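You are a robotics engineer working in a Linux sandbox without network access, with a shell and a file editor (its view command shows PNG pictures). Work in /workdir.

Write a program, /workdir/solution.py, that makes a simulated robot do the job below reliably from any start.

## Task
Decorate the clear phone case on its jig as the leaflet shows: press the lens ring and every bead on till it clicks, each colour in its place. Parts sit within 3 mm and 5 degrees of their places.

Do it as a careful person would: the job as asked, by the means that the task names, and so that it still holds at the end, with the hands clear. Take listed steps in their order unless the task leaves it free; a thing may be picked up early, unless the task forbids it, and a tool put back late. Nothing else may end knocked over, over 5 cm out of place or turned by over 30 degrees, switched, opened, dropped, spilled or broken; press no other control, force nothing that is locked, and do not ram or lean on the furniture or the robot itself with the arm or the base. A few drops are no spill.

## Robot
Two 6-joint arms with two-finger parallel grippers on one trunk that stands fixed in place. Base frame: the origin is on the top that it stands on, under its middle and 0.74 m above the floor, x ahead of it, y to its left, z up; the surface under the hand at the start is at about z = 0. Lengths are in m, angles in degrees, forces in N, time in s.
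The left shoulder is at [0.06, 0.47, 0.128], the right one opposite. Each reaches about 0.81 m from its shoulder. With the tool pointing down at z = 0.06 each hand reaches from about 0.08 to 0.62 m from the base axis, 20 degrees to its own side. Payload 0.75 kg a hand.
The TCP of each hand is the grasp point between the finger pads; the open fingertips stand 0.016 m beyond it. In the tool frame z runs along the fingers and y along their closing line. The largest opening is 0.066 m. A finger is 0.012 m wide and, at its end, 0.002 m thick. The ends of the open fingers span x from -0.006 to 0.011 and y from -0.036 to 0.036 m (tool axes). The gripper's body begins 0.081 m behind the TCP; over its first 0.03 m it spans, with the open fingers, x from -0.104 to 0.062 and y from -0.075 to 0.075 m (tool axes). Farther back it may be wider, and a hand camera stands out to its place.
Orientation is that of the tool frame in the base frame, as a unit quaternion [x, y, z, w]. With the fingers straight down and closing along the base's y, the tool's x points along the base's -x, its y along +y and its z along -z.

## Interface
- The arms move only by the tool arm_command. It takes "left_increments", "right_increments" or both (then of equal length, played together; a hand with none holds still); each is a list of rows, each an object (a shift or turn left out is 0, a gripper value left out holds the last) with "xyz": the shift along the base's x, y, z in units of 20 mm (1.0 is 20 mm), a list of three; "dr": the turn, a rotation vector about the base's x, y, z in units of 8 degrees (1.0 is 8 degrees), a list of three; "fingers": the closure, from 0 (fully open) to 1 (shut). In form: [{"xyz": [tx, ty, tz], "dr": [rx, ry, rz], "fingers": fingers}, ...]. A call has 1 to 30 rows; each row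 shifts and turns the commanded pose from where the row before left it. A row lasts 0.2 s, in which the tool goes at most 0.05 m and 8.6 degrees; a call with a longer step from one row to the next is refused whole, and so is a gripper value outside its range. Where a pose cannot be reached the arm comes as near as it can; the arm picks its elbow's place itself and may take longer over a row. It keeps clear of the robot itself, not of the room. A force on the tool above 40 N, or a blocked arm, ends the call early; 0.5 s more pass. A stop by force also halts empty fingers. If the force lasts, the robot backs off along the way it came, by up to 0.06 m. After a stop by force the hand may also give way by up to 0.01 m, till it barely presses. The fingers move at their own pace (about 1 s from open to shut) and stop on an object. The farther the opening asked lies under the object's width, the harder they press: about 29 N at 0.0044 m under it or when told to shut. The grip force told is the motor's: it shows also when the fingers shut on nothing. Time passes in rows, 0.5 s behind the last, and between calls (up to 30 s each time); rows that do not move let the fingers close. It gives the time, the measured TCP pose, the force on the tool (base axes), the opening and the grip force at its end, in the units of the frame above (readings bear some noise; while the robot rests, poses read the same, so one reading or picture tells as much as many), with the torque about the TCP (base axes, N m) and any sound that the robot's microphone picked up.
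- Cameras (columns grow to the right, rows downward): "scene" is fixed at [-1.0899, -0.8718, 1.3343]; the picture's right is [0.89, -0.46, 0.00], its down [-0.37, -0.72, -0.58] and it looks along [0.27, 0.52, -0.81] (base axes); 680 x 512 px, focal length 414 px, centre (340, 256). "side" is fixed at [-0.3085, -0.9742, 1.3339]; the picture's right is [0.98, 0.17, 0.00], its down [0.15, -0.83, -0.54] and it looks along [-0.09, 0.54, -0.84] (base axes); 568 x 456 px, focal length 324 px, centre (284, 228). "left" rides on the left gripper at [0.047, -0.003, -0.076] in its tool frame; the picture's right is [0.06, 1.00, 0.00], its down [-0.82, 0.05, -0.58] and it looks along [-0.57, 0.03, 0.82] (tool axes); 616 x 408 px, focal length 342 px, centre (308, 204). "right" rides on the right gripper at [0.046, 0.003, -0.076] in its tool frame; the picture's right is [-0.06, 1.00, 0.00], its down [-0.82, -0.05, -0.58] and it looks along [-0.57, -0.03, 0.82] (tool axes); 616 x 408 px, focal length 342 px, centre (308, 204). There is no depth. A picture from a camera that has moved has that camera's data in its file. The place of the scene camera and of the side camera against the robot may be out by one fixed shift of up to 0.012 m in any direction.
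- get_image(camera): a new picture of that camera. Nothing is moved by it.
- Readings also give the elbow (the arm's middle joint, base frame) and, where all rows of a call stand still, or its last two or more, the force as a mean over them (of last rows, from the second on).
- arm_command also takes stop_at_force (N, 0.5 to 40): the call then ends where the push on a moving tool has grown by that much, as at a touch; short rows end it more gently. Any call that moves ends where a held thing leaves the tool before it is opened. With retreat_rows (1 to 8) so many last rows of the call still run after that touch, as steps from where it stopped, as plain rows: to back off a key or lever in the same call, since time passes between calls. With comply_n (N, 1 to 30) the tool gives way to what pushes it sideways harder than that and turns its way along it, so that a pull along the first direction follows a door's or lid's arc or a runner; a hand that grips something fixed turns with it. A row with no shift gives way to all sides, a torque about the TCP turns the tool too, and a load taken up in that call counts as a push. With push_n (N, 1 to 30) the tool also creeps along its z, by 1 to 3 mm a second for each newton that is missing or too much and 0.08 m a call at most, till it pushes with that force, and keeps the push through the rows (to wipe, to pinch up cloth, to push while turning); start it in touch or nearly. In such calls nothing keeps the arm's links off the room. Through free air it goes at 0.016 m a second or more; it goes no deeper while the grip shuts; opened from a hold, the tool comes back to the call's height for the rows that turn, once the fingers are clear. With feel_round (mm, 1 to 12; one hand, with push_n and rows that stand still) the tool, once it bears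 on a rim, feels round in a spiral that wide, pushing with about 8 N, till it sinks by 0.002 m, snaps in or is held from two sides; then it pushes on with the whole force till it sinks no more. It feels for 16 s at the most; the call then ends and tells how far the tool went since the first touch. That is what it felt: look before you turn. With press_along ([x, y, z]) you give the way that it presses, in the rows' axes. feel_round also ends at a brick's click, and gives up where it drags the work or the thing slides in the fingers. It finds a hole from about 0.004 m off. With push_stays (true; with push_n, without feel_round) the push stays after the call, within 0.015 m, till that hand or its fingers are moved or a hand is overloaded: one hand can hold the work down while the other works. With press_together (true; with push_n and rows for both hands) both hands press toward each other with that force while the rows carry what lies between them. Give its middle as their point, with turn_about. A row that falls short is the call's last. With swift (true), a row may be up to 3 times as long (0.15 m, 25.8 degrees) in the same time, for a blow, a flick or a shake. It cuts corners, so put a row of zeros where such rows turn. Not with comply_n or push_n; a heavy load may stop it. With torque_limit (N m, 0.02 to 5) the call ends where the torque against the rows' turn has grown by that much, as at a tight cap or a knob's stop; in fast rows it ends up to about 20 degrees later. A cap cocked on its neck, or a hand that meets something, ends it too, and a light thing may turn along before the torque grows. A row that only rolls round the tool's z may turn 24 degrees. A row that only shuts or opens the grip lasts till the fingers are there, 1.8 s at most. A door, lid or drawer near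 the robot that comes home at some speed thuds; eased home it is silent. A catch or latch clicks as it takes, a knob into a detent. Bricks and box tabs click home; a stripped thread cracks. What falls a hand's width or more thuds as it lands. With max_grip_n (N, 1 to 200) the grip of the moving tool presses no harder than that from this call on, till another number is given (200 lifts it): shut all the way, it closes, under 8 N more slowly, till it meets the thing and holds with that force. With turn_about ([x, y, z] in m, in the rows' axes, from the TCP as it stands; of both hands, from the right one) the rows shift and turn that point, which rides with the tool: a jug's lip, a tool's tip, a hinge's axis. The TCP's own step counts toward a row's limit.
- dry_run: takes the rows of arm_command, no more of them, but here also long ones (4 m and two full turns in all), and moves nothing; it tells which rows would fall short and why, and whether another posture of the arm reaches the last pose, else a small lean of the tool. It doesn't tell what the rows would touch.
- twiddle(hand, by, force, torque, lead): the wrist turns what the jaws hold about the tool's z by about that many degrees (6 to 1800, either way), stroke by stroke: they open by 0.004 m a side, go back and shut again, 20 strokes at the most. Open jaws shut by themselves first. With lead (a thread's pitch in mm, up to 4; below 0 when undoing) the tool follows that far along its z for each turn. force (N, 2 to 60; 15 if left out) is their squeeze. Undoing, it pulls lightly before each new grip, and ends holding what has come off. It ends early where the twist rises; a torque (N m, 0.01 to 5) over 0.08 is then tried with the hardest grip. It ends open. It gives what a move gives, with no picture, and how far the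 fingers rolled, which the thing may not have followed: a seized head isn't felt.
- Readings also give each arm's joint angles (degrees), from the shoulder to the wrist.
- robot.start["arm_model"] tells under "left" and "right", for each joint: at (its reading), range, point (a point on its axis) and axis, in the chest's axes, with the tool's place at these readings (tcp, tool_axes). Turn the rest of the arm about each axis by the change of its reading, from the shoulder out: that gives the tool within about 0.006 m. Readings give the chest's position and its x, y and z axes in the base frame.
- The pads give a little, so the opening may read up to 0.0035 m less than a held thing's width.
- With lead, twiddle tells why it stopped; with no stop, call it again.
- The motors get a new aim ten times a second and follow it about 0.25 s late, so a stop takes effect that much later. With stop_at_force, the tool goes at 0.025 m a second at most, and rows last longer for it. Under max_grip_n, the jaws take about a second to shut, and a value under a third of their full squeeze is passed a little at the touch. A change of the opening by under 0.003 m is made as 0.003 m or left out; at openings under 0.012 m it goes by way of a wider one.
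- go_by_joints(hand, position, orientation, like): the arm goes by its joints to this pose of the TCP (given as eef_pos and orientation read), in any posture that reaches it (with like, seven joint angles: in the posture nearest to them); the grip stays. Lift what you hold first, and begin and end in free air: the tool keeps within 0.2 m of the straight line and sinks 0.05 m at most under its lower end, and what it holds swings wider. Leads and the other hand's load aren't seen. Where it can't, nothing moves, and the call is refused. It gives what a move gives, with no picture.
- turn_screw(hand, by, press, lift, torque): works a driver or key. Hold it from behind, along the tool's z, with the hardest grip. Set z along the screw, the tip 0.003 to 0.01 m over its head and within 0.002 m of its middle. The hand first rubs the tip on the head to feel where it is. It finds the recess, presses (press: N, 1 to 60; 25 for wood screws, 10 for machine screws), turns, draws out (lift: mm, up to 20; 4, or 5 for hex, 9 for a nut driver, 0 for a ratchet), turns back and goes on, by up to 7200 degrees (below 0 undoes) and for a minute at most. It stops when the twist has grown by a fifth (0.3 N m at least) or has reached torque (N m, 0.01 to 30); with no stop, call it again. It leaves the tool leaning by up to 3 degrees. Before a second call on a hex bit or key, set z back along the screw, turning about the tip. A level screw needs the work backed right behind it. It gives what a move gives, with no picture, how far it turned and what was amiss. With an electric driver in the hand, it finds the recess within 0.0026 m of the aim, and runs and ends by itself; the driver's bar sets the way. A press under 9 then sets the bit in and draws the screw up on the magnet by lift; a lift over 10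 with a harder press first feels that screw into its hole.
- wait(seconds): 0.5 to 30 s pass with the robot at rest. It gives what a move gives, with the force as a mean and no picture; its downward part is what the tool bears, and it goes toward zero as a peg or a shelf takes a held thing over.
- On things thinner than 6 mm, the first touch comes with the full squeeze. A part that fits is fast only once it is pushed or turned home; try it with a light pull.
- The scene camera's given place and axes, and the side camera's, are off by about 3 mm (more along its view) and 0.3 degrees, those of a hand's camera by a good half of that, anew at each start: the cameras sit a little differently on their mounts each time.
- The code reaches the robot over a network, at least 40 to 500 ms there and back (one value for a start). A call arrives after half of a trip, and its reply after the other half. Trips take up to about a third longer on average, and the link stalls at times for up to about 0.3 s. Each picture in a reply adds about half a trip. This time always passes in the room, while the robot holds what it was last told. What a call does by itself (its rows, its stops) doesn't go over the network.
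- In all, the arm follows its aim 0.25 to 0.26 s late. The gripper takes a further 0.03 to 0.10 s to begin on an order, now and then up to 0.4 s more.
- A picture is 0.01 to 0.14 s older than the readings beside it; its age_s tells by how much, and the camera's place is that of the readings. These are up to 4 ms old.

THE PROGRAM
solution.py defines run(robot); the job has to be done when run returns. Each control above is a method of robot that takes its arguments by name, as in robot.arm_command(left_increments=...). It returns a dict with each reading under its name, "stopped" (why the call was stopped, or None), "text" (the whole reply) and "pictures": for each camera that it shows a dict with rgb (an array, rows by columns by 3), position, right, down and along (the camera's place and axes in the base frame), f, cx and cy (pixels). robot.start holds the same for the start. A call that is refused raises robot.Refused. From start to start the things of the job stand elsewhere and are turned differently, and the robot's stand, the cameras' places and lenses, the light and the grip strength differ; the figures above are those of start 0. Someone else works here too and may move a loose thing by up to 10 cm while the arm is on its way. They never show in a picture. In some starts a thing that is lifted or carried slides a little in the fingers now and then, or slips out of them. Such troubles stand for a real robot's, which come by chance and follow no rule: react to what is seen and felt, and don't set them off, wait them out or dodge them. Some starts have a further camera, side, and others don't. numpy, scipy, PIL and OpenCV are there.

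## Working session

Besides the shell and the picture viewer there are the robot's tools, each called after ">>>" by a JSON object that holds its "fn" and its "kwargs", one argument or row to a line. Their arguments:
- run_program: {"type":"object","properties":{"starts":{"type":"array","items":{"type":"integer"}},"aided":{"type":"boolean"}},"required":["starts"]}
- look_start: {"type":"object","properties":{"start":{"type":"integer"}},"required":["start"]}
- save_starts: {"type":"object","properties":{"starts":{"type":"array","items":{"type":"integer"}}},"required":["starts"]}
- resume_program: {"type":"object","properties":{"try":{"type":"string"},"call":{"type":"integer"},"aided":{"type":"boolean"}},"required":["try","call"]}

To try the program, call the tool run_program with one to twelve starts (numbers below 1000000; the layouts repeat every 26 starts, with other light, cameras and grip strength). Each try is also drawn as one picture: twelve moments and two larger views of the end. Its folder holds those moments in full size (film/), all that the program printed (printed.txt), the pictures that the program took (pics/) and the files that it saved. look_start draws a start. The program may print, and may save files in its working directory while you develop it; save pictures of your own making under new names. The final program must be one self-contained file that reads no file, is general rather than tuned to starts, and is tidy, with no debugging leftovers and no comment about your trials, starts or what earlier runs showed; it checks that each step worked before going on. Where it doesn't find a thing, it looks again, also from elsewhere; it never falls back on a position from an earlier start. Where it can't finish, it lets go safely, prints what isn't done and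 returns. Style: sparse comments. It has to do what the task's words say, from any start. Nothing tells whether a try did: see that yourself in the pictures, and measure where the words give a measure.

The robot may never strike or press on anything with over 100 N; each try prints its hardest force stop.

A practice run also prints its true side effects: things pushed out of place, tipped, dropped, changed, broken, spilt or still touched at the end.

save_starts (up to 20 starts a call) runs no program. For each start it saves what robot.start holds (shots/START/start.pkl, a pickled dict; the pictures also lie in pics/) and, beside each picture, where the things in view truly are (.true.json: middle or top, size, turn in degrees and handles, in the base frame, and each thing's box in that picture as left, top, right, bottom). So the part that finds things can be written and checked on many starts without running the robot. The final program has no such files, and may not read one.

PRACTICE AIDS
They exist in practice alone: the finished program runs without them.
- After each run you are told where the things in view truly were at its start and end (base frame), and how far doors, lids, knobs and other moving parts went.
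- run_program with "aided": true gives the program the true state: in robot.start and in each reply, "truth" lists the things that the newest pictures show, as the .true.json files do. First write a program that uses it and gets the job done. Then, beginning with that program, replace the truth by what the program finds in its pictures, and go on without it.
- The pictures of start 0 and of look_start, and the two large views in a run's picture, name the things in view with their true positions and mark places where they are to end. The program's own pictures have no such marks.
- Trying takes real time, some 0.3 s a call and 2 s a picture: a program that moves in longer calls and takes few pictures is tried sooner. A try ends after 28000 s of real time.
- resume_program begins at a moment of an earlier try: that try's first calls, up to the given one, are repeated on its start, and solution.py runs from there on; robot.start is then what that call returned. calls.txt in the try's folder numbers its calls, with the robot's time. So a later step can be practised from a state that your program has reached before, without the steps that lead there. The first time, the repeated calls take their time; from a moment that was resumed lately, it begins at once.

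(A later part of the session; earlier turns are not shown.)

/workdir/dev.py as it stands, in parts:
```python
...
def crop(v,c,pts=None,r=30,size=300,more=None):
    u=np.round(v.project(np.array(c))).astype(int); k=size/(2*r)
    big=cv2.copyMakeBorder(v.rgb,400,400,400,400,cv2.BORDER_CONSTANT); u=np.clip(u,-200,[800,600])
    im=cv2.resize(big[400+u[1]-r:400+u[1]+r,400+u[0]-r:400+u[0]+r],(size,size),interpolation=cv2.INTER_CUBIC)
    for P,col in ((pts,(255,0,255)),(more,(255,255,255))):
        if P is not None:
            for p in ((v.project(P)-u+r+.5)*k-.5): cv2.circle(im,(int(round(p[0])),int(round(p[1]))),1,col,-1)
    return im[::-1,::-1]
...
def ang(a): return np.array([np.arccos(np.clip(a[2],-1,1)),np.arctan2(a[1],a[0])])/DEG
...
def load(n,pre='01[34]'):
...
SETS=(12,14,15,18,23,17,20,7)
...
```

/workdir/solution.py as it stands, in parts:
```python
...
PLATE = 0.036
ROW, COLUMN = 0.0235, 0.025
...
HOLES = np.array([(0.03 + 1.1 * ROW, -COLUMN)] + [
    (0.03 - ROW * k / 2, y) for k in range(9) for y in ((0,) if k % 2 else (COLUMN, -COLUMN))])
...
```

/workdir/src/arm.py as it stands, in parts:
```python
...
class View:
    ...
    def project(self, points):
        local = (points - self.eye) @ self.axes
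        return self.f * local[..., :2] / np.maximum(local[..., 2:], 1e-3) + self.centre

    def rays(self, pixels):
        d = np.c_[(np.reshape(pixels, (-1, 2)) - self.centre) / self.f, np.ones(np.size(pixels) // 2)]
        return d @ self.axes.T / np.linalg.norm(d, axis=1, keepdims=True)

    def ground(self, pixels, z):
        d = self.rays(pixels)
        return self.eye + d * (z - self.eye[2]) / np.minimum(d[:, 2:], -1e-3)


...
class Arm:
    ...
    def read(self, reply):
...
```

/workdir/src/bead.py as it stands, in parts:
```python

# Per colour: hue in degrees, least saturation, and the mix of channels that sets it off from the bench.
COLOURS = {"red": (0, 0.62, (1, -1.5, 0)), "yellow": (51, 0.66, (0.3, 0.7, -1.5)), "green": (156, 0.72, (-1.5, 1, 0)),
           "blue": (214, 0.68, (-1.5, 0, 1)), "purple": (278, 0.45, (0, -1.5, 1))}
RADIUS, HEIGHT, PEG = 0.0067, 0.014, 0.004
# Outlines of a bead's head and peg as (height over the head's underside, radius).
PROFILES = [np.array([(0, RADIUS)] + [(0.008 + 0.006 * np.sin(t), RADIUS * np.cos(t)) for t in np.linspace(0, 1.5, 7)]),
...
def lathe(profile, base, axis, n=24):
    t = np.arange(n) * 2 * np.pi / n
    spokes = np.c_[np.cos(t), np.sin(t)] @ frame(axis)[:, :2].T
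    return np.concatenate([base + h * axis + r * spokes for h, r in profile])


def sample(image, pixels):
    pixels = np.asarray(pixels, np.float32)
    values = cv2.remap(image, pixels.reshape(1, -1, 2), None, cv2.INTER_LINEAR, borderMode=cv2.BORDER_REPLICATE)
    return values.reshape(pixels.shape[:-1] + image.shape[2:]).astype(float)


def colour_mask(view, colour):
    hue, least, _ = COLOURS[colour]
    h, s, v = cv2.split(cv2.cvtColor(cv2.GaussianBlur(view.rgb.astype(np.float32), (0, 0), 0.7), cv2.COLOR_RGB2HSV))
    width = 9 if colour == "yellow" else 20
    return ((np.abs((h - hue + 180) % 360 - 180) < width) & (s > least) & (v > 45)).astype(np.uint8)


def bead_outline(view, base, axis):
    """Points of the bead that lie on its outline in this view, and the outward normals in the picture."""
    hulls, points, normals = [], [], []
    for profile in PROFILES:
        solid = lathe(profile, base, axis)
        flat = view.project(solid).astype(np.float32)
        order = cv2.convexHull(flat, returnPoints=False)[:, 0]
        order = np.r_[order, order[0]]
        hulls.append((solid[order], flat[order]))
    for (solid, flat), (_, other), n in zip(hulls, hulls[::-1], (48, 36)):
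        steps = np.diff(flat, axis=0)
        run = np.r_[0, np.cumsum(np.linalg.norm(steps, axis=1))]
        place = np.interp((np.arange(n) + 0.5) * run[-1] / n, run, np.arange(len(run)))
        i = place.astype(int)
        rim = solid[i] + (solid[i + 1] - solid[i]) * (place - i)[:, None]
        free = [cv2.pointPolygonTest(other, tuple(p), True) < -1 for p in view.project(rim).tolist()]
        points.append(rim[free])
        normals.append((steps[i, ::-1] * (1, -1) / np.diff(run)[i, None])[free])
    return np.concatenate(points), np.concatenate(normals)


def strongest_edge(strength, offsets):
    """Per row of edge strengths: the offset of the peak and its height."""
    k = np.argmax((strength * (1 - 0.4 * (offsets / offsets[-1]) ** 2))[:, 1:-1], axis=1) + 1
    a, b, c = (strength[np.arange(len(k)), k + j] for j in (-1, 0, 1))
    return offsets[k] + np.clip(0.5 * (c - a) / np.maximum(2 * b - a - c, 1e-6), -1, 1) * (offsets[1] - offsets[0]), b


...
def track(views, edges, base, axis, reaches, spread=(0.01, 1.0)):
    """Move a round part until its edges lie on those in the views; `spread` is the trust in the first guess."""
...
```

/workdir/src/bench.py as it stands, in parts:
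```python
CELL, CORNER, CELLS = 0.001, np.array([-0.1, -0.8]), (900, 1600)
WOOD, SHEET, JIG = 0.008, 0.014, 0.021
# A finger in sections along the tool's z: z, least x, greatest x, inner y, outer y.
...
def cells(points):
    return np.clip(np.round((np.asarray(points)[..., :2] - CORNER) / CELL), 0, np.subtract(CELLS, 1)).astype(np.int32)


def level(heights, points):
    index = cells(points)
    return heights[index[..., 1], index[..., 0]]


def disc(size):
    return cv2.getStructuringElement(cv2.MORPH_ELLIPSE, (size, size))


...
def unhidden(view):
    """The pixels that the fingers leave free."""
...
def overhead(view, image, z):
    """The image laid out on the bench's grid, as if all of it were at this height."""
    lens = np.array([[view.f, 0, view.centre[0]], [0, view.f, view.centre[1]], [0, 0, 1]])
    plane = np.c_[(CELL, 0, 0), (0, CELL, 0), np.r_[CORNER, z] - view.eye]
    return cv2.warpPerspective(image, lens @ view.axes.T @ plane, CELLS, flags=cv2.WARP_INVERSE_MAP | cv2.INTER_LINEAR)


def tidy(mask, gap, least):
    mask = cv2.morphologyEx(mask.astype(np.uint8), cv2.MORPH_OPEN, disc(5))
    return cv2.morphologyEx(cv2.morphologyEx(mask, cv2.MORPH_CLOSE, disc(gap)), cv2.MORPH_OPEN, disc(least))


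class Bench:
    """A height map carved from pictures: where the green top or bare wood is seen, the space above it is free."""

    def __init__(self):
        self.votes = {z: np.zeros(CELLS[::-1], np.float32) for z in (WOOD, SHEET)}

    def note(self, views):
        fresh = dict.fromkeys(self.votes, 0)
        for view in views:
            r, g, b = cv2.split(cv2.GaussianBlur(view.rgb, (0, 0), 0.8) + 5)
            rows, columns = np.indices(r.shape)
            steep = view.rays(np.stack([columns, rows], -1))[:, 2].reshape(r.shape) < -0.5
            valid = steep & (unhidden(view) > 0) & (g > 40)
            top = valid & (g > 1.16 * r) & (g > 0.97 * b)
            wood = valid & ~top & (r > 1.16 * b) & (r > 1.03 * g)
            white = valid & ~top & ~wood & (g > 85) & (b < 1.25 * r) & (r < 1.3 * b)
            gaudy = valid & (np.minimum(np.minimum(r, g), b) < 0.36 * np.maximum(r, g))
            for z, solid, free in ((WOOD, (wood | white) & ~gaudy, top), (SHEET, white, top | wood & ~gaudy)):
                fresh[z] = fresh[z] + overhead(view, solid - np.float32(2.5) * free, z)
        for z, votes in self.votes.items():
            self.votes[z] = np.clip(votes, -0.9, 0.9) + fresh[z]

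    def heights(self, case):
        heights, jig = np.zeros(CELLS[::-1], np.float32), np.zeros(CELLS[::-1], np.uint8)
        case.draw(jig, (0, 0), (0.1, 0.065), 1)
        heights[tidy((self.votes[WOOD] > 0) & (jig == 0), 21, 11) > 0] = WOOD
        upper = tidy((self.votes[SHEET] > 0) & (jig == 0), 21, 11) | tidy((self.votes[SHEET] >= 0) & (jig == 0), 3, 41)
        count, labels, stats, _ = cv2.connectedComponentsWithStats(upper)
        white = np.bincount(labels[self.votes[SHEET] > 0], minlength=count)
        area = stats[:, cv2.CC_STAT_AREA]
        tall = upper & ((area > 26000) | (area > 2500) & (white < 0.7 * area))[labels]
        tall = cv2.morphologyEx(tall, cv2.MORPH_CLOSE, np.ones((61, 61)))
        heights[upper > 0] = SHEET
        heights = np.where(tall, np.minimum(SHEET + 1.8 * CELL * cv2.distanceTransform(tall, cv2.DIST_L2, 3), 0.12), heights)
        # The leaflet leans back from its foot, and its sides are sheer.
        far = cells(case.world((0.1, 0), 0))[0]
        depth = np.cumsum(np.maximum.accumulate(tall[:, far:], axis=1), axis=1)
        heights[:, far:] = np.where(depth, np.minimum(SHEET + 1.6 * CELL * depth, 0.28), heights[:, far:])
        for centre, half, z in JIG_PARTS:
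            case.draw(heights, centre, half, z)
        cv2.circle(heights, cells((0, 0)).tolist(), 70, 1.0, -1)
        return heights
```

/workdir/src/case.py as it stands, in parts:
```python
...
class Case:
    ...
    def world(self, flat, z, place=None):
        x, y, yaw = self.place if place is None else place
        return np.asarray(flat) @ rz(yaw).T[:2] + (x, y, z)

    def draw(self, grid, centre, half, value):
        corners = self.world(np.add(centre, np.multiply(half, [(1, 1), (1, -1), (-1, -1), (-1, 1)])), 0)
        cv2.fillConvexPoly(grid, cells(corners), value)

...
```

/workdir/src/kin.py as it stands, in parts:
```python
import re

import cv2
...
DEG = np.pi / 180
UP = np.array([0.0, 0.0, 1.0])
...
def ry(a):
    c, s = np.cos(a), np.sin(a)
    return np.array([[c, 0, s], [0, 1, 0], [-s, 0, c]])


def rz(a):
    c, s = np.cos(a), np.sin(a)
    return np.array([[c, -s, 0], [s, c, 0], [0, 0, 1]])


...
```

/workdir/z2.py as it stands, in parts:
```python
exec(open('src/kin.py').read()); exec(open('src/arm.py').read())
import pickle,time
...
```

View /workdir/my/a.png

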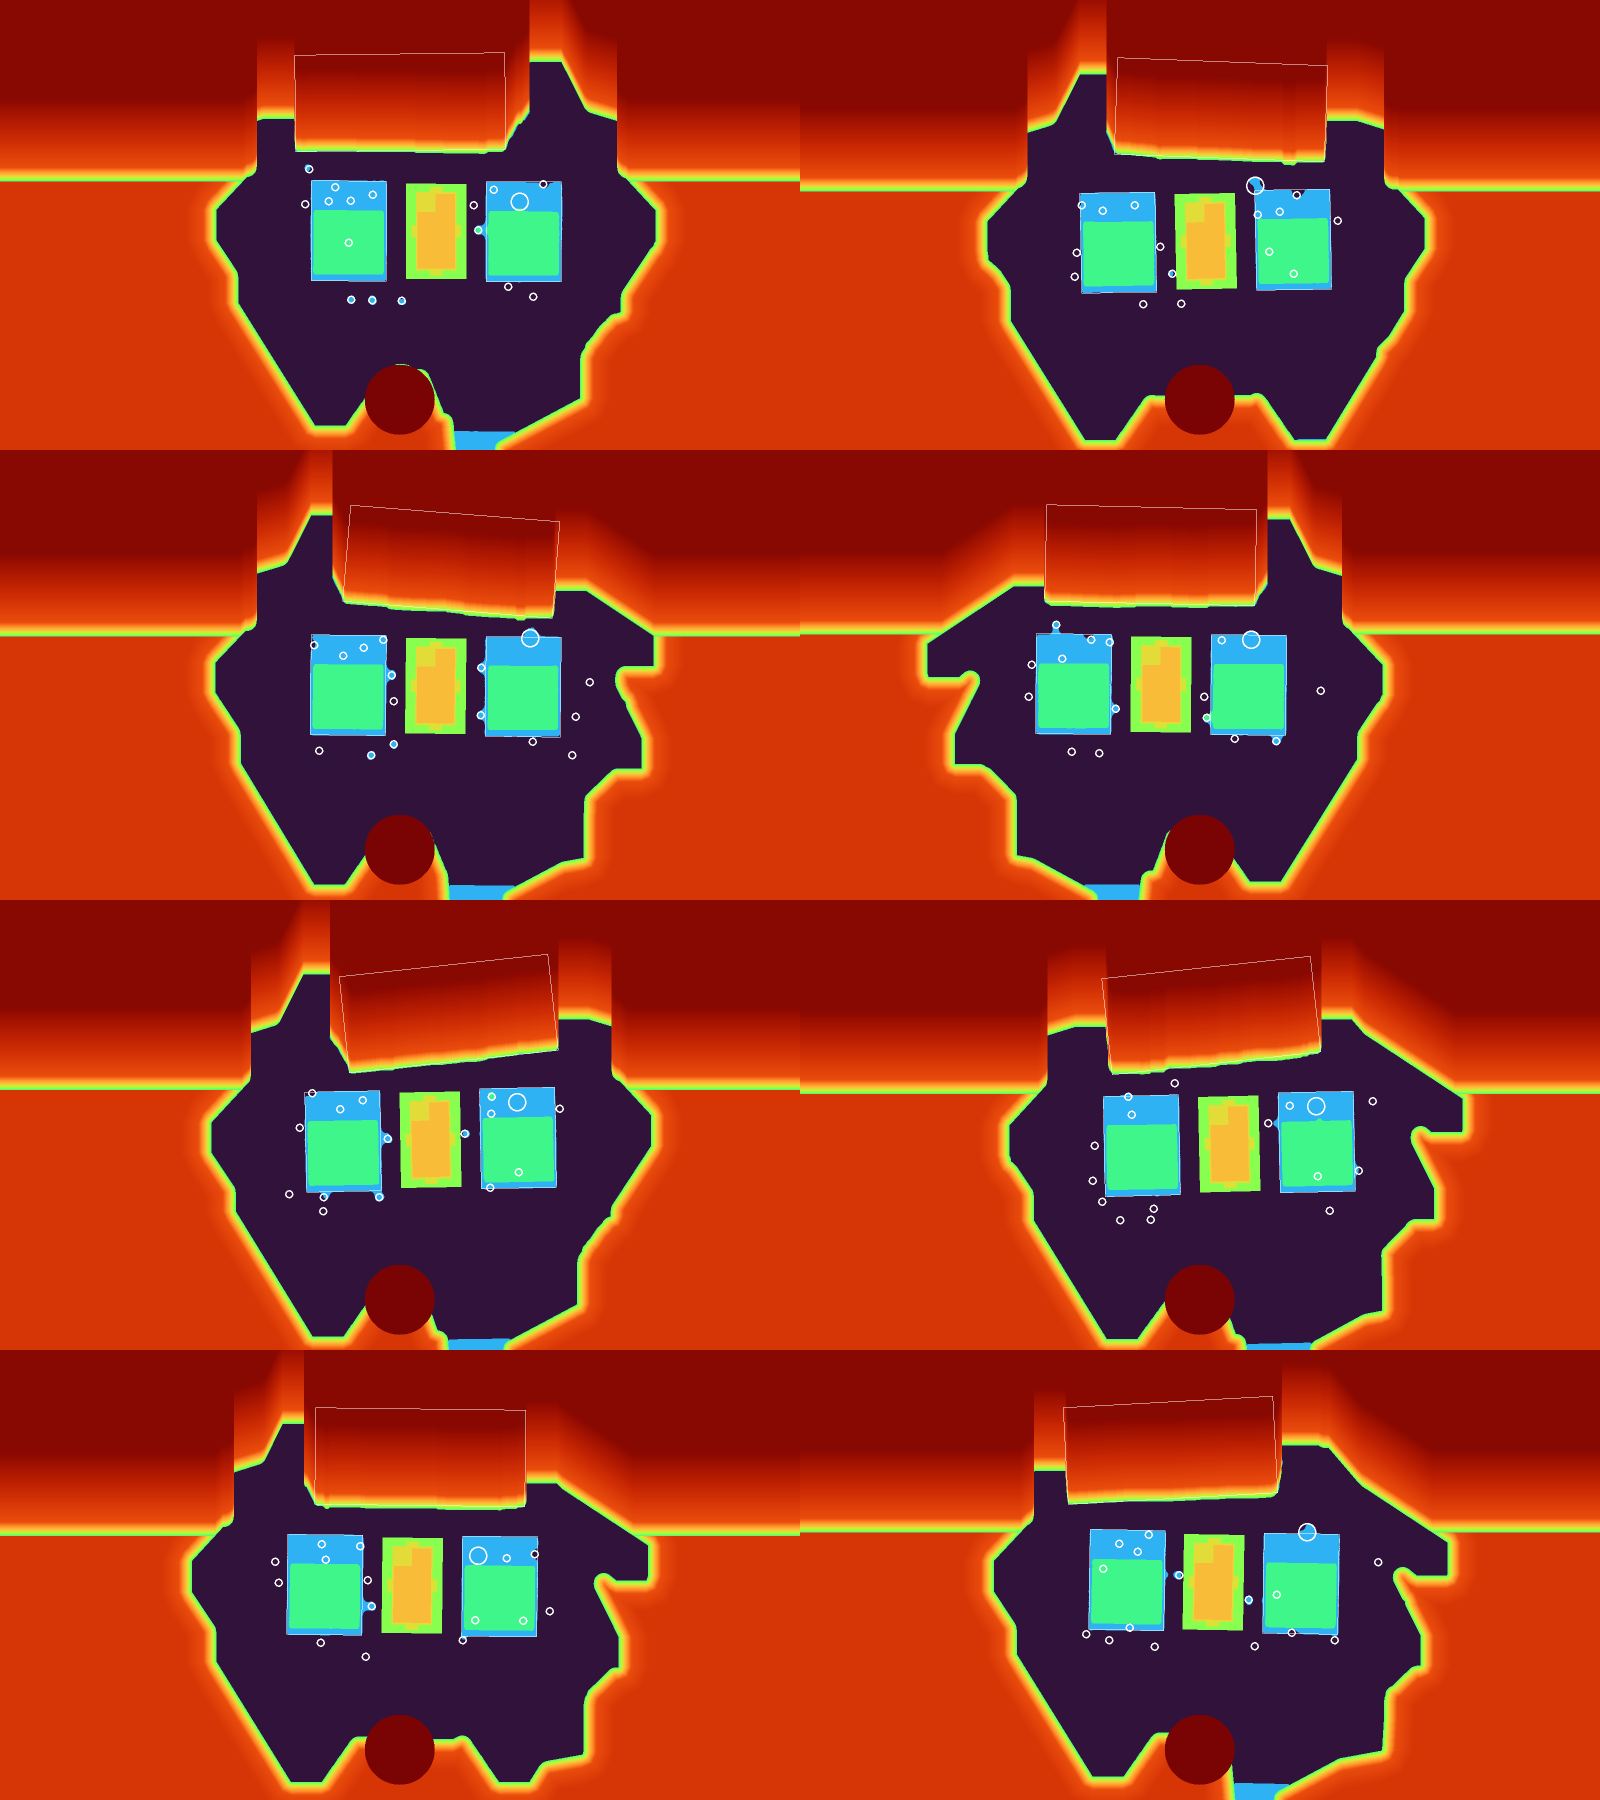

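```bash
cd /workdir && python - <<'E'
s=open('src/bench.py').read()
s=s.replace('''            steep = view.rays(np.stack([columns, rows], -1))[:, 2].reshape(r.shape) < -0.5
            valid = steep & (unhidden(view) > 0) & (g > 40)
''','''            steep = view.rays(np.stack([columns, rows], -1))[:, 2].reshape(r.shape) < -0.42
            gaudy = cv2.dilate(sum(colour_masks(view).values()), disc(7))
            valid = steep & (unhidden(view) > 0) & (g > 40) & (gaudy == 0)
''').replace('''            gaudy = valid & (np.minimum(np.minimum(r, g), b) < 0.36 * np.maximum(r, g))
            for z, solid, free in ((WOOD, (wood | white) & ~gaudy, top), (SHEET, white, top | wood & ~gaudy)):''','''            for z, solid, free in ((WOOD, wood | white, top), (SHEET, white, top | wood)):''')
s=s.replace("heights[tidy((self.votes[WOOD] > 0) & (jig == 0), 21, 11) > 0] = WOOD","draw_slabs(heights, tidy((self.votes[WOOD] > 0) & (jig == 0), 21, 11), WOOD)")
a=s.index("    def heights(self, case)")
s=s[:a]+'''    def rebuild(self, case):
        heights, off_jig = np.zeros(CELLS[::-1], np.float32), np.ones(CELLS[::-1], np.uint8)
        case.draw(off_jig, (0, 0), (0.1, 0.065), 0)
        white = self.votes[SHEET] > 0
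        upper = tidy(off_jig & white, 21, 25) | tidy(off_jig & (self.votes[SHEET] >= 0), 3, 41)
        count, labels, stats, _ = cv2.connectedComponentsWithStats(upper)
        area = stats[:, cv2.CC_STAT_AREA]
        sheet = (area < 26000) & (np.bincount(labels[white], minlength=count) > 0.7 * area)
        self.tall = cv2.morphologyEx(upper & (~sheet & (area > 2500))[labels], cv2.MORPH_CLOSE, np.ones((61, 61)))
        draw_slabs(heights, tidy(off_jig & (self.votes[WOOD] > 0) & (self.tall == 0), 9, 25), WOOD)
        draw_slabs(heights, upper & sheet[labels], SHEET)
        slope = SHEET + 1.8 * CELL * cv2.distanceTransform(self.tall, cv2.DIST_L2, 3)
        heights = np.where(self.tall, np.minimum(slope, 0.12), heights)
        # The leaflet leans back from its foot, and its sides are sheer.
        far = cells(case.world((0.1, 0), 0))[0]
        depth = np.cumsum(np.maximum.accumulate(self.tall[:, far:], axis=1), axis=1)
        heights[:, far:] = np.where(depth, np.minimum(SHEET + 1.6 * CELL * depth, 0.28), heights[:, far:])
        for centre, half, z in JIG_PARTS:
            case.draw(heights, centre, half, z)
        cv2.circle(heights, cells((0, 0)).tolist(), 70, 1.0, -1)
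        self.heights = heights

    def hit(self, view, pixel, above):
        """Where a thing seen at this pixel lies if it is so far above what bears it; None on leaflet or cloth."""
        for z in (PLATE, JIG, SHEET, WOOD, 0):
            point = view.ground(pixel, z + above)[0]
            if level(self.heights, point) > z - 0.001:
                return None if level(self.tall, point) else point
'''
s=s.replace('''

class Bench:''','''

def draw_slabs(heights, mask, z):
    """Draw the mask's patches at this height, the board-sized ones as the rectangles that fit them."""
    count, labels, stats, _ = cv2.connectedComponentsWithStats(mask)
    for i in range(1, count):
        if not 10000 < stats[i, cv2.CC_STAT_AREA] < 36000:
            heights[labels == i] = z
            continue
        points = np.argwhere(labels == i)[:, ::-1] + np.random.default_rng(0).uniform(-0.5, 0.5, (stats[i, 4], 2))
        options = []
        for yaw in np.arange(0, 90, 0.5) * DEG:
            turned = np.round(points @ rz(yaw)[:2, :2]).astype(int) + 2000
            counts = [np.bincount(column) for column in turned.T]
            options.append((sum(np.sum(np.diff(c, append=0) ** 2) for c in counts), yaw, counts))
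        _, yaw, counts = max(options, key=lambda option: option[0])
        (x0, x1), (y0, y1) = (np.flatnonzero(c > 0.45 * c.max())[[0, -1]] - 2000 for c in counts)
        corners = np.array([(x0, y0), (x1, y0), (x1, y1), (x0, y1)]) @ rz(yaw)[:2, :2].T
        cv2.fillConvexPoly(heights, np.round(corners).astype(np.int32), z)


class Bench:''').replace("WOOD, SHEET, JIG = 0.008, 0.014, 0.021","WOOD, SHEET, JIG = 0.008, 0.014, 0.02")
open('src/bench.py','w').write(s)
s=open('src/bead.py').read()
a=s.index("def colour_mask"); b=s.index("def bead_outline")
s=s[:a]+'''def colour_masks(view):
    h, s, v = cv2.split(cv2.cvtColor(cv2.GaussianBlur(view.rgb, (0, 0), 0.7), cv2.COLOR_RGB2HSV))
    return {colour: ((np.abs((h - hue + 180) % 360 - 180) < width) & (s > least) & (s * v > 55)).astype(np.uint8)
            for colour, (hue, width, least, _) in COLOURS.items()}


def colour_blobs(view):
    """Round patches of the beads' colours as (colour, pixel, radius, area of the whole patch)."""
    blobs = []
    for colour, mask in colour_masks(view).items():
        mask = cv2.morphologyEx(mask, cv2.MORPH_CLOSE, disc(3))
        for contour in cv2.findContours(mask, cv2.RETR_EXTERNAL, cv2.CHAIN_APPROX_SIMPLE)[0]:
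            x, y, w, h = cv2.boundingRect(contour)
            if min(w, h) < 5:
                continue
            patch = cv2.drawContours(np.zeros((h + 2, w + 2), np.uint8), [contour], 0, 1, -1, offset=(1 - x, 1 - y))
            depth = cv2.distanceTransform(patch, cv2.DIST_L2, cv2.DIST_MASK_PRECISE)
            first = depth.max()
            area = cv2.morphologyEx(patch, cv2.MORPH_OPEN, disc(min(int(first), 20) | 1)).sum()
            for _ in range(3):
                _, radius, _, peak = cv2.minMaxLoc(depth)
                if radius < max(2.2, 0.7 * first):
                    break
                around = cv2.circle(np.zeros_like(patch), peak, int(1.6 * radius), 1, -1)
                m = cv2.moments(np.maximum(depth - 0.6 * radius, 0) * around)
                blobs.append((colour, np.array([x - 1 + m["m10"] / m["m00"], y - 1 + m["m01"] / m["m00"]]), radius, area))
                depth[around > 0] = 0
    return blobs


def read_pattern(view):
    """The colour for each hole, if the view shows the leaflet's picture of the finished case."""
    blobs = [b for b in colour_blobs(view) if b[3] < 9 * b[2] ** 2]
    if len(blobs) < len(HOLES):
        return None
    pixels, model = np.array([b[1] for b in blobs]), np.c_[HOLES * 1000, np.ones(len(HOLES))]
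    for i, pixel in enumerate(pixels):
        around = np.argsort(np.linalg.norm(pixels - pixel, axis=1))[1:7]
        for j, k in itertools.permutations(around, 2):
            affine = np.linalg.solve(model[[6, 3, 4]], pixels[[i, j, k]])
            pitch = np.sqrt(max(-np.linalg.det(affine[:2]), 0)) * ROW * 1000
            guess = model @ affine
            for least in (7, 11, len(HOLES)):
                gaps = np.linalg.norm(guess[:, None] - pixels, axis=2)
                found, nearest = gaps.min(axis=1) < 0.3 * pitch, gaps.argmin(axis=1)
                H = cv2.findHomography(model[found, :2], pixels[nearest[found]])[0] if found.sum() >= least else None
                if H is None:
                    break
                guess = cv2.perspectiveTransform(model[None, :, :2], H)[0]
            else:
                if np.linalg.norm(guess - pixels[nearest], axis=1).max() < 0.12 * pitch:
                    return [blobs[n][0] for n in nearest]
    return None


'''+s[b:]
a=s.index("# Per colour"); b=s.index("RADIUS, HEIGHT")
s=s[:a]+'''# Per colour: hue and its leeway in degrees, least saturation, and a mix of channels that sets it off from the bench.
COLOURS = {"red": (1, 14, 0.55, (1, -1.5, 0)), "yellow": (51, 10, 0.52, (0.3, 0.7, -1.4)),
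           "green": (156, 18, 0.66, (-1.5, 1, 0)), "blue": (214, 18, 0.62, (-1.5, 0, 1)),
           "purple": (275, 22, 0.38, (0, -1.3, 1))}
'''+s[b:]
s+='''

def ring_edges(view, base, axis, reach):
    """Where the grey band of the ring's top face runs."""
    inner, points, outer = np.split(lathe([(RING_HEIGHT, r) for r in np.linspace(*RING, 3)], base, axis, 48), 3)
    middle = view.project(points)
    normals = (np.roll(middle, -1, axis=0) - np.roll(middle, 1, axis=0))[:, ::-1] * (1, -1)
    normals /= np.linalg.norm(normals, axis=1, keepdims=True)
    half = np.abs(np.sum((view.project(outer) - view.project(inner)) * normals, axis=1))[:, None] / 2
    offsets = np.linspace(-1, 1, 31) * (reach * view.f / np.linalg.norm(base - view.eye) + 1.5)
    a, b, c, d = (np.log(sample(view.rgb, middle[:, None] + normals[:, None] * (offsets + step)[..., None]) + 20)
                  for step in (-half - 1, 1 - half, half - 1, half + 1))
    ab, bc, cd = (np.linalg.norm(u - v + 1.5 * (u - v - np.mean(u - v, axis=2, keepdims=True)), axis=2)
                  for u, v in ((a, b), (b, c), (c, d)))
    grey = np.clip(1.5 - 4 * np.ptp(b + c, axis=2) / 2, 0.1, 1)
    shift, strength = strongest_edge((np.sqrt(ab * cd) - 0.5 * bc) * grey, offsets)
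    return points, normals, shift, np.clip(strength / 0.06 - 0.7, 0, 1)


def ring_spots(view):
    """Places with ring-sized edges all round them, as (strength, point)."""
    low = np.maximum(cells(view.eye) - 190, 0)
    window = np.s_[low[1]:low[1] + 380, low[0]:low[0] + 380]
    flat = np.log(cv2.GaussianBlur(overhead(view, view.rgb, 0.016)[window], (0, 0), 0.6) + 20)
    seen = cv2.erode(overhead(view, unhidden(view), 0.016)[window], disc(7))
    gx, gy = cv2.Sobel(flat, -1, 1, 0), cv2.Sobel(flat, -1, 0, 1)
    grain = np.sum((gx + 1j * gy) ** 2, axis=2) / (np.sum(gx ** 2 + gy ** 2, axis=2) + 0.3) * seen
    z = np.arange(-19, 20) + 1j * np.arange(-19, 20)[:, None]
    band, sectors = (np.abs(z) > 10.5) & (np.abs(z) < 19), []
    for turn in np.exp(1j * np.arange(6) * np.pi / 3):
        part = band & (np.abs(np.angle(z / turn)) < np.pi / 6)
        kernel = part * np.exp(2j * np.angle(z)) / part.sum()
        sectors.append(cv2.filter2D(grain.real.copy(), -1, kernel.real) + cv2.filter2D(grain.imag.copy(), -1, kernel.imag))
    score, spots = np.sort(sectors, axis=0)[:3].mean(axis=0), []
    for _ in range(3):
        _, strength, _, peak = cv2.minMaxLoc(score)
        spots.append((strength, np.r_[CORNER + CELL * (low + peak), 0.016]))
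        cv2.circle(score, peak, 20, 0, -1)
    return spots


def track_ring(views, base, axis, reaches=(0.004, 0.004, 0.003, 0.002, 0.001, 0.001), spread=(0.006, 0.3)):
    return track(views, ring_edges, base, axis, reaches, spread)


def fit_ring(views, top):
    axes = [UP] + [rz(yaw * DEG) @ ry(24 * DEG) @ UP for yaw in range(0, 360, 45)]
    return max((track_ring(views, top + dz * UP - RING_HEIGHT * a, a) for a in axes for dz in (-0.004, 0.004)),
               key=lambda fit: fit[2])
'''
s=s.replace("# Outlines of a bead","RING, RING_HEIGHT = (0.0133, 0.017), 0.009\n# Outlines of a bead")
open('src/bead.py','w').write(s)
s=open('src/kin.py').read().replace("import re\n","import itertools\nimport re\n",1); open('src/kin.py','w').write(s)
E
cat > z9.py <<'E'
from dev import *
ims=[]
for n in SETS:
    S=load(n); B=Bench(); B.note(S['cal']+S['survey']); t=time.time(); B.rebuild(S['C']); t1=time.time()
    pats=[read_pattern(v) for v in S['cal']+S['survey']+[v for t,vs in S['part'] for v in vs]]
    print(n,round(t1-t,2),round(time.time()-t1,2),[(i,''.join(c[0] for c in p)) for i,p in enumerate(pats) if p])
    found=[]
    for v in S['survey']:
        for col,px,r,area in colour_blobs(v):
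            p=B.hit(v,px,0.007)
            if p is None or v.rays(px)[0,2]>-.6: continue
            k=(p-v.eye)@v.axes[:,2]/v.f
            if not(.0035<r*k<.009 and area*k*k<600e-6): continue
            for f in found:
                if f[0]==col and np.linalg.norm(f[1][0]-p)<.014: f[1].append(p); break
            else: found.append((col,[p],round(r*k*1000,1),int(area*k*k*1e6)))
    T=[t for t in S['truth'].values() if t['name'].endswith('bead')]
    out=[]
    for f in found:
        d=[np.linalg.norm((np.mean(f[1],0)-S['to'](t['centre']))[:2]) if t['name'].startswith(f[0]) else 1 for t in T]
        out.append('%s%d:%.0f'%(f[0][0],len(f[1]),min(d)*1000)+('' if min(d)<.01 else str((f[1][0]-S['C'].world((0,0),0))*1000)+str(f[2:])))
    print('  ',len(T),len(found),' '.join(out))
    t=[t for t in S['truth'].values() if t['name']=='lens ring'][0]; c=S['to'](t['centre'])
    sp=sorted([s for v in S['survey'] for s in ring_spots(v) if level(B.heights,s[1])<.015],key=lambda s:-s[0])
    print('   ring',[(round(s[0],2),int(np.linalg.norm((s[1]-c)[:2])*1000)) for s in sp[:7]])
    for t,vs in S['part']:
        if t['name']=='lens ring':
            sp=max([s for s in ring_spots(vs[0]) if level(B.heights,s[1])<.015],key=lambda s:s[0])
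            for k in (2,3):
                b,a,s=fit_ring(vs[:k],sp[1]); print('   ',round(sp[0],2),(b+a*.0045-S['to'](t['centre']))*1000,ang(a),t['tilt'],round(s,2))
            ims+=[crop(v,b+a*.005,lathe([(RING_HEIGHT,r) for r in RING],b,a),r=50) for v in vs]
sheet(ims,6)
E
python z9.py
```

```text
12 0.33 2.5 [(1, 'pygrgybygrgyyrg'), (2, 'pygrgybygrgyyrg'), (4, 'pygrgybygrgyyrg'), (10, 'pygrgybygrgyyrg'), (11, 'pygrgybygrgyyrg'), (32, 'pygrgybygrgyyrg')]
   16 20 r7:1 g6:2 y3:1 y6:2 y7:1 g3:2 b6:2 p6:2 y1:135[52.79 16.03 27.  ](np.float64(6.6), 227) y1:114[71.17 -2.13 43.  ](np.float64(6.3), 503) y1:117[50.63 -2.57 43.  ](np.float64(5.8), 526) g5:1 y4:3 r5:1 r5:1 y3:2 g5:0 g3:0 y4:122[-56.85  39.24  27.  ](np.float64(6.2), 549) y1:138[-29.7   41.09  27.  ](np.float64(4.5), 551)
   ring [(0.65, 2), (0.62, 2), (0.53, 0), (0.28, 61), (0.22, 6), (0.22, 56), (0.21, 53)]
    0.63 [-1.04 -0.03 -1.93] [ 2.33 94.86] 0 0.65
    0.63 [-1.08 -0.04 -1.92] [ 2.31 59.49] 0 0.64
14 0.32 2.06 [(1, 'pygrgybygrgyyrg'), (2, 'pygrgybygrgyyrg'), (9, 'pygrgybygrgyyrg'), (18, 'pygrgybygrgyyrg'), (30, 'pygrgybygrgyyrg'), (33, 'pygrgybygrgyyrg')]
   15 27 y6:1 y6:1 r1:10[-60.45  57.61  27.  ](np.float64(5.5), 144) y7:1 g5:2 g7:0 b5:1 p6:1 r1:336[ 191.18 -172.37   15.  ](np.float64(3.5), 54) r1:360[ 220.47 -185.84   15.  ](np.float64(4.6), 91) r7:1 y1:150[72.82  1.33 43.  ](np.float64(6.1), 531) y1:162[ 211.61 -202.57   15.  ](np.float64(4.4), 93) g3:2 g1:139[ 228.17 -211.67   15.  ](np.float64(4.0), 79) y1:127[ 184.38 -169.07   15.  ](np.float64(3.5), 54) y6:1 r6:1 r3:3 y5:3 y2:171[45.66 34.17 27.  ](np.float64(5.2), 135) g4:1 y4:165[58.58 20.61 27.  ](np.float64(7.1), 262) y2:174[68.77 34.66 27.  ](np.float64(4.2), 342) g3:3 y2:64[-65.85  35.09  27.  ](np.float64(3.7), 351) y4:91[-34.69  37.39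  27.  ](np.float64(3.6), 352)
   ring [(0.67, 2), (0.55, 1), (0.44, 0), (0.25, 31), (0.2, 391), (0.19, 134), (0.18, 243)]
    0.7 [-0.38  1.06 -0.06] [18.51 32.35] 16 0.64
    0.7 [-0.22  1.06 -0.11] [17.6  30.72] 16 0.63
15 0.33 2.54 [(1, 'pygrgybygrgyyrg'), (2, 'pygrgybygrgyyrg'), (4, 'pygrgybygrgyyrg'), (10, 'pygrgybygrgyyrg'), (13, 'pygrgybygrgyyrg'), (32, 'pygrgybygrgyyrg'), (40, 'pygrgybygrgyyrg')]
   15 20 y7:1 r7:1 y7:1 y5:1 g3:3 g7:1 b5:2 r7:1 y6:1 y1:98[70.62  0.1  43.  ](np.float64(5.9), 325) y1:91[73.5  13.31 27.  ](np.float64(4.4), 365) g4:2 p4:2 y1:17[  24.38 -103.94   21.  ](np.float64(4.4), 90) y3:1 r5:1 g3:1 g5:1 y2:90[-60.09  38.81  27.  ](np.float64(5.9), 569) y1:78[-38.28  38.6   27.  ](np.float64(6.0), 583)
   ring [(0.64, 1), (0.54, 1), (0.25, 6), (0.21, 469), (0.2, 292), (0.19, 333), (0.18, 300)]
    0.53 [ 0.89  1.11 -0.92] [  2.79 102.98] 0 0.6
    0.53 [ 0.9   1.13 -0.85] [ 2.55 62.75] 0 0.62
18 0.32 2.3 [(1, 'pygrgybygrgyyrg'), (4, 'pygrgybygrgyyrg'), (10, 'pygrgybygrgyyrg'), (13, 'pygrgybygrgyyrg'), (32, 'pygrgybygrgyyrg')]
   15 24 y4:2 g3:2 g5:0 b8:1 p7:1 r6:1 y7:1 y6:1 y1:106[70.51 -2.35 43.  ](np.float64(5.7), 180) y4:3 g4:0 y1:105[ 21.38 -40.82  27.  ](np.float64(5.4), 524) y2:88[ 47.18 -40.07  27.  ](np.float64(5.4), 527) y4:131[-38.64 -40.78  27.  ](np.float64(4.5), 464) y2:132[-57.47 -40.47  27.  ](np.float64(4.4), 462) y6:2 g5:1 r4:2 r3:1 y3:79[45.51 33.03 27.  ](np.float64(5.0), 117) g4:2 y4:55[-29.49  38.32  27.  ](np.float64(5.2), 197) y3:88[27.51 39.6  27.  ](np.float64(4.5), 142) y4:55[-60.21  37.83  27.  ](np.float64(4.9), 427)
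   ring [(0.69, 0), (0.58, 0), (0.57, 0), (0.37, 3), (0.23, 59), (0.22, 60), (0.21, 182)]
    0.63 [-0.25  0.24 -1.26] [  2.26 113.62] 0 0.6
    0.63 [-0.21  0.22 -1.01] [ 2.29 58.74] 0 0.56
23 0.32 2.67 [(1, 'pygrgybygrgyyrg'), (2, 'pygrgybygrgyyrg'), (4, 'pygrgybygrgyyrg'), (10, 'pygrgybygrgyyrg'), (13, 'pygrgybygrgyyrg'), (44, 'pygrgybygrgyyrg')]
   15 19 y7:1 b6:0 r7:1 y8:1 y6:1 g3:1 g6:1 p6:1 r4:1 r4:1 y3:1 y5:1 y2:108[46.15 34.16 27.  ](np.float64(5.5), 148) g2:0 g3:0 y1:100[55.97 21.17 27.  ](np.float64(8.3), 306) y1:118[70.66 33.31 27.  ](np.float64(4.3), 278) g3:1 y3:88[-56.53  36.81  27.  ](np.float64(6.4), 501)
   ring [(0.68, 1), (0.59, 0), (0.57, 0), (0.23, 435), (0.22, 56), (0.22, 61), (0.21, 66)]
    0.56 [ 0.57  0.26 -0.5 ] [  2.44 100.93] 0 0.64
    0.56 [ 0.47  0.21 -0.18] [  2.52 118.11] 0 0.62
17 0.31 2.22 [(1, 'pygrgybygrgyyrg'), (2, 'pygrgybygrgyyrg'), (4, 'pygrgybygrgyyrg'), (10, 'pygrgybygrgyyrg'), (11, 'pygrgybygrgyyrg')]
   15 27 b6:0 p5:1 y5:1 y6:0 g4:1 g4:1 y1:85[71.25  1.16 43.  ](np.float64(6.9), 481) y1:73[44.75 -4.91 43.  ](np.float64(5.0), 233) y5:108[50.23 30.67 27.  ](np.float64(4.7), 272) y2:112[-58.06 -39.81  27.  ](np.float64(6.1), 594) y1:84[-33.98 -40.7   27.  ](np.float64(4.9), 585) y1:42[ 48.63 -36.67  27.  ](np.float64(6.3), 474) y2:42[ 34.12 -37.39  27.  ](np.float64(6.2), 478) r5:1 y5:1 y3:1 y4:0 r3:1 g4:2 r4:1 y1:14[-103.29  247.04   15.  ](np.float64(5.4), 122) y1:116[70.93 33.94 27.  ](np.float64(4.4), 302) g3:1 g2:2 y2:98[58.3  15.32 27.  ](np.float64(6.5), 247) y4:151[-61.08  37.69  27.  ](np.float64(5.4), 517) y1:144[-40.14  39.81  27.  ](np.float64(4.5), 518)
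   ring [(0.72, 1), (0.63, 0), (0.62, 0), (0.24, 66), (0.23, 439), (0.2, 469), (0.2, 210)]
    0.43 [ 0.5  -0.06 -0.16] [  2.98 119.33] 0 0.63
    0.43 [ 0.42 -0.17  0.21] [  3.   122.04] 0 0.59
20 0.32 2.12 [(1, 'pygrgybygrgyyrg'), (9, 'pygrgybygrgyyrg'), (12, 'pygrgybygrgyyrg'), (19, 'pygrgybygrgyyrg'), (31, 'pygrgybygrgyyrg')]
   15 20 y7:0 y6:0 g5:1 r5:1 y7:1 g4:0 p5:0 r6:1 y1:140[70.89 -2.02 43.  ](np.float64(6.9), 576) g7:1 b4:1 r6:1 y4:1 y2:99[46.55 32.85 27.  ](np.float64(5.8), 145) g5:0 y3:1 y3:119[57.76 20.16 27.  ](np.float64(8.0), 315) y1:139[70.91 -0.92 27.  ](np.float64(5.7), 537) y1:123[71.48 31.23 27.  ](np.float64(5.5), 551) g3:1
   ring [(0.72, 0), (0.69, 0), (0.67, 0), (0.34, 238), (0.25, 235), (0.23, 132), (0.22, 37)]
    0.43 [-0.5   0.07 -1.2 ] [ 2.27 96.61] 0 0.64
    0.43 [-0.53  0.08 -1.29] [ 2.56 63.77] 0 0.64
7 0.3 2.16 [(1, 'pygrgybygrgyyrg'), (2, 'pygrgybygrgyyrg'), (4, 'pygrgybygrgyyrg'), (10, 'pygrgybygrgyyrg'), (11, 'pygrgybygrgyyrg'), (32, 'pygrgybygrgyyrg')]
   15 21 b6:2 r6:0 y7:1 y6:2 g5:1 p5:1 r1:12[21.56 59.42 27.  ](np.float64(6.2), 151) y3:66[ 17.4  -39.98  27.  ](np.float64(6.3), 591) g3:1 y5:2 y4:0 y6:1 g5:0 g4:1 r5:1 r5:1 y2:131[47.32 32.85 27.  ](np.float64(5.6), 167) g4:1 y1:15[-93.1  244.89  15.  ](np.float64(4.7), 90) y1:129[57.83 19.38 27.  ](np.float64(8.6), 345) y2:146[72.44 29.51 27.  ](np.float64(4.9), 564)
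   ring [(0.59, 1), (0.29, 3), (0.22, 419), (0.21, 420), (0.2, 104), (0.19, 418), (0.18, 379)]
    0.59 [-0.53 -0.07 -1.17] [29.74  0.15] 27 0.64
    0.59 [-0.43 -0.05 -1.36] [28.83  0.05] 27 0.6
```

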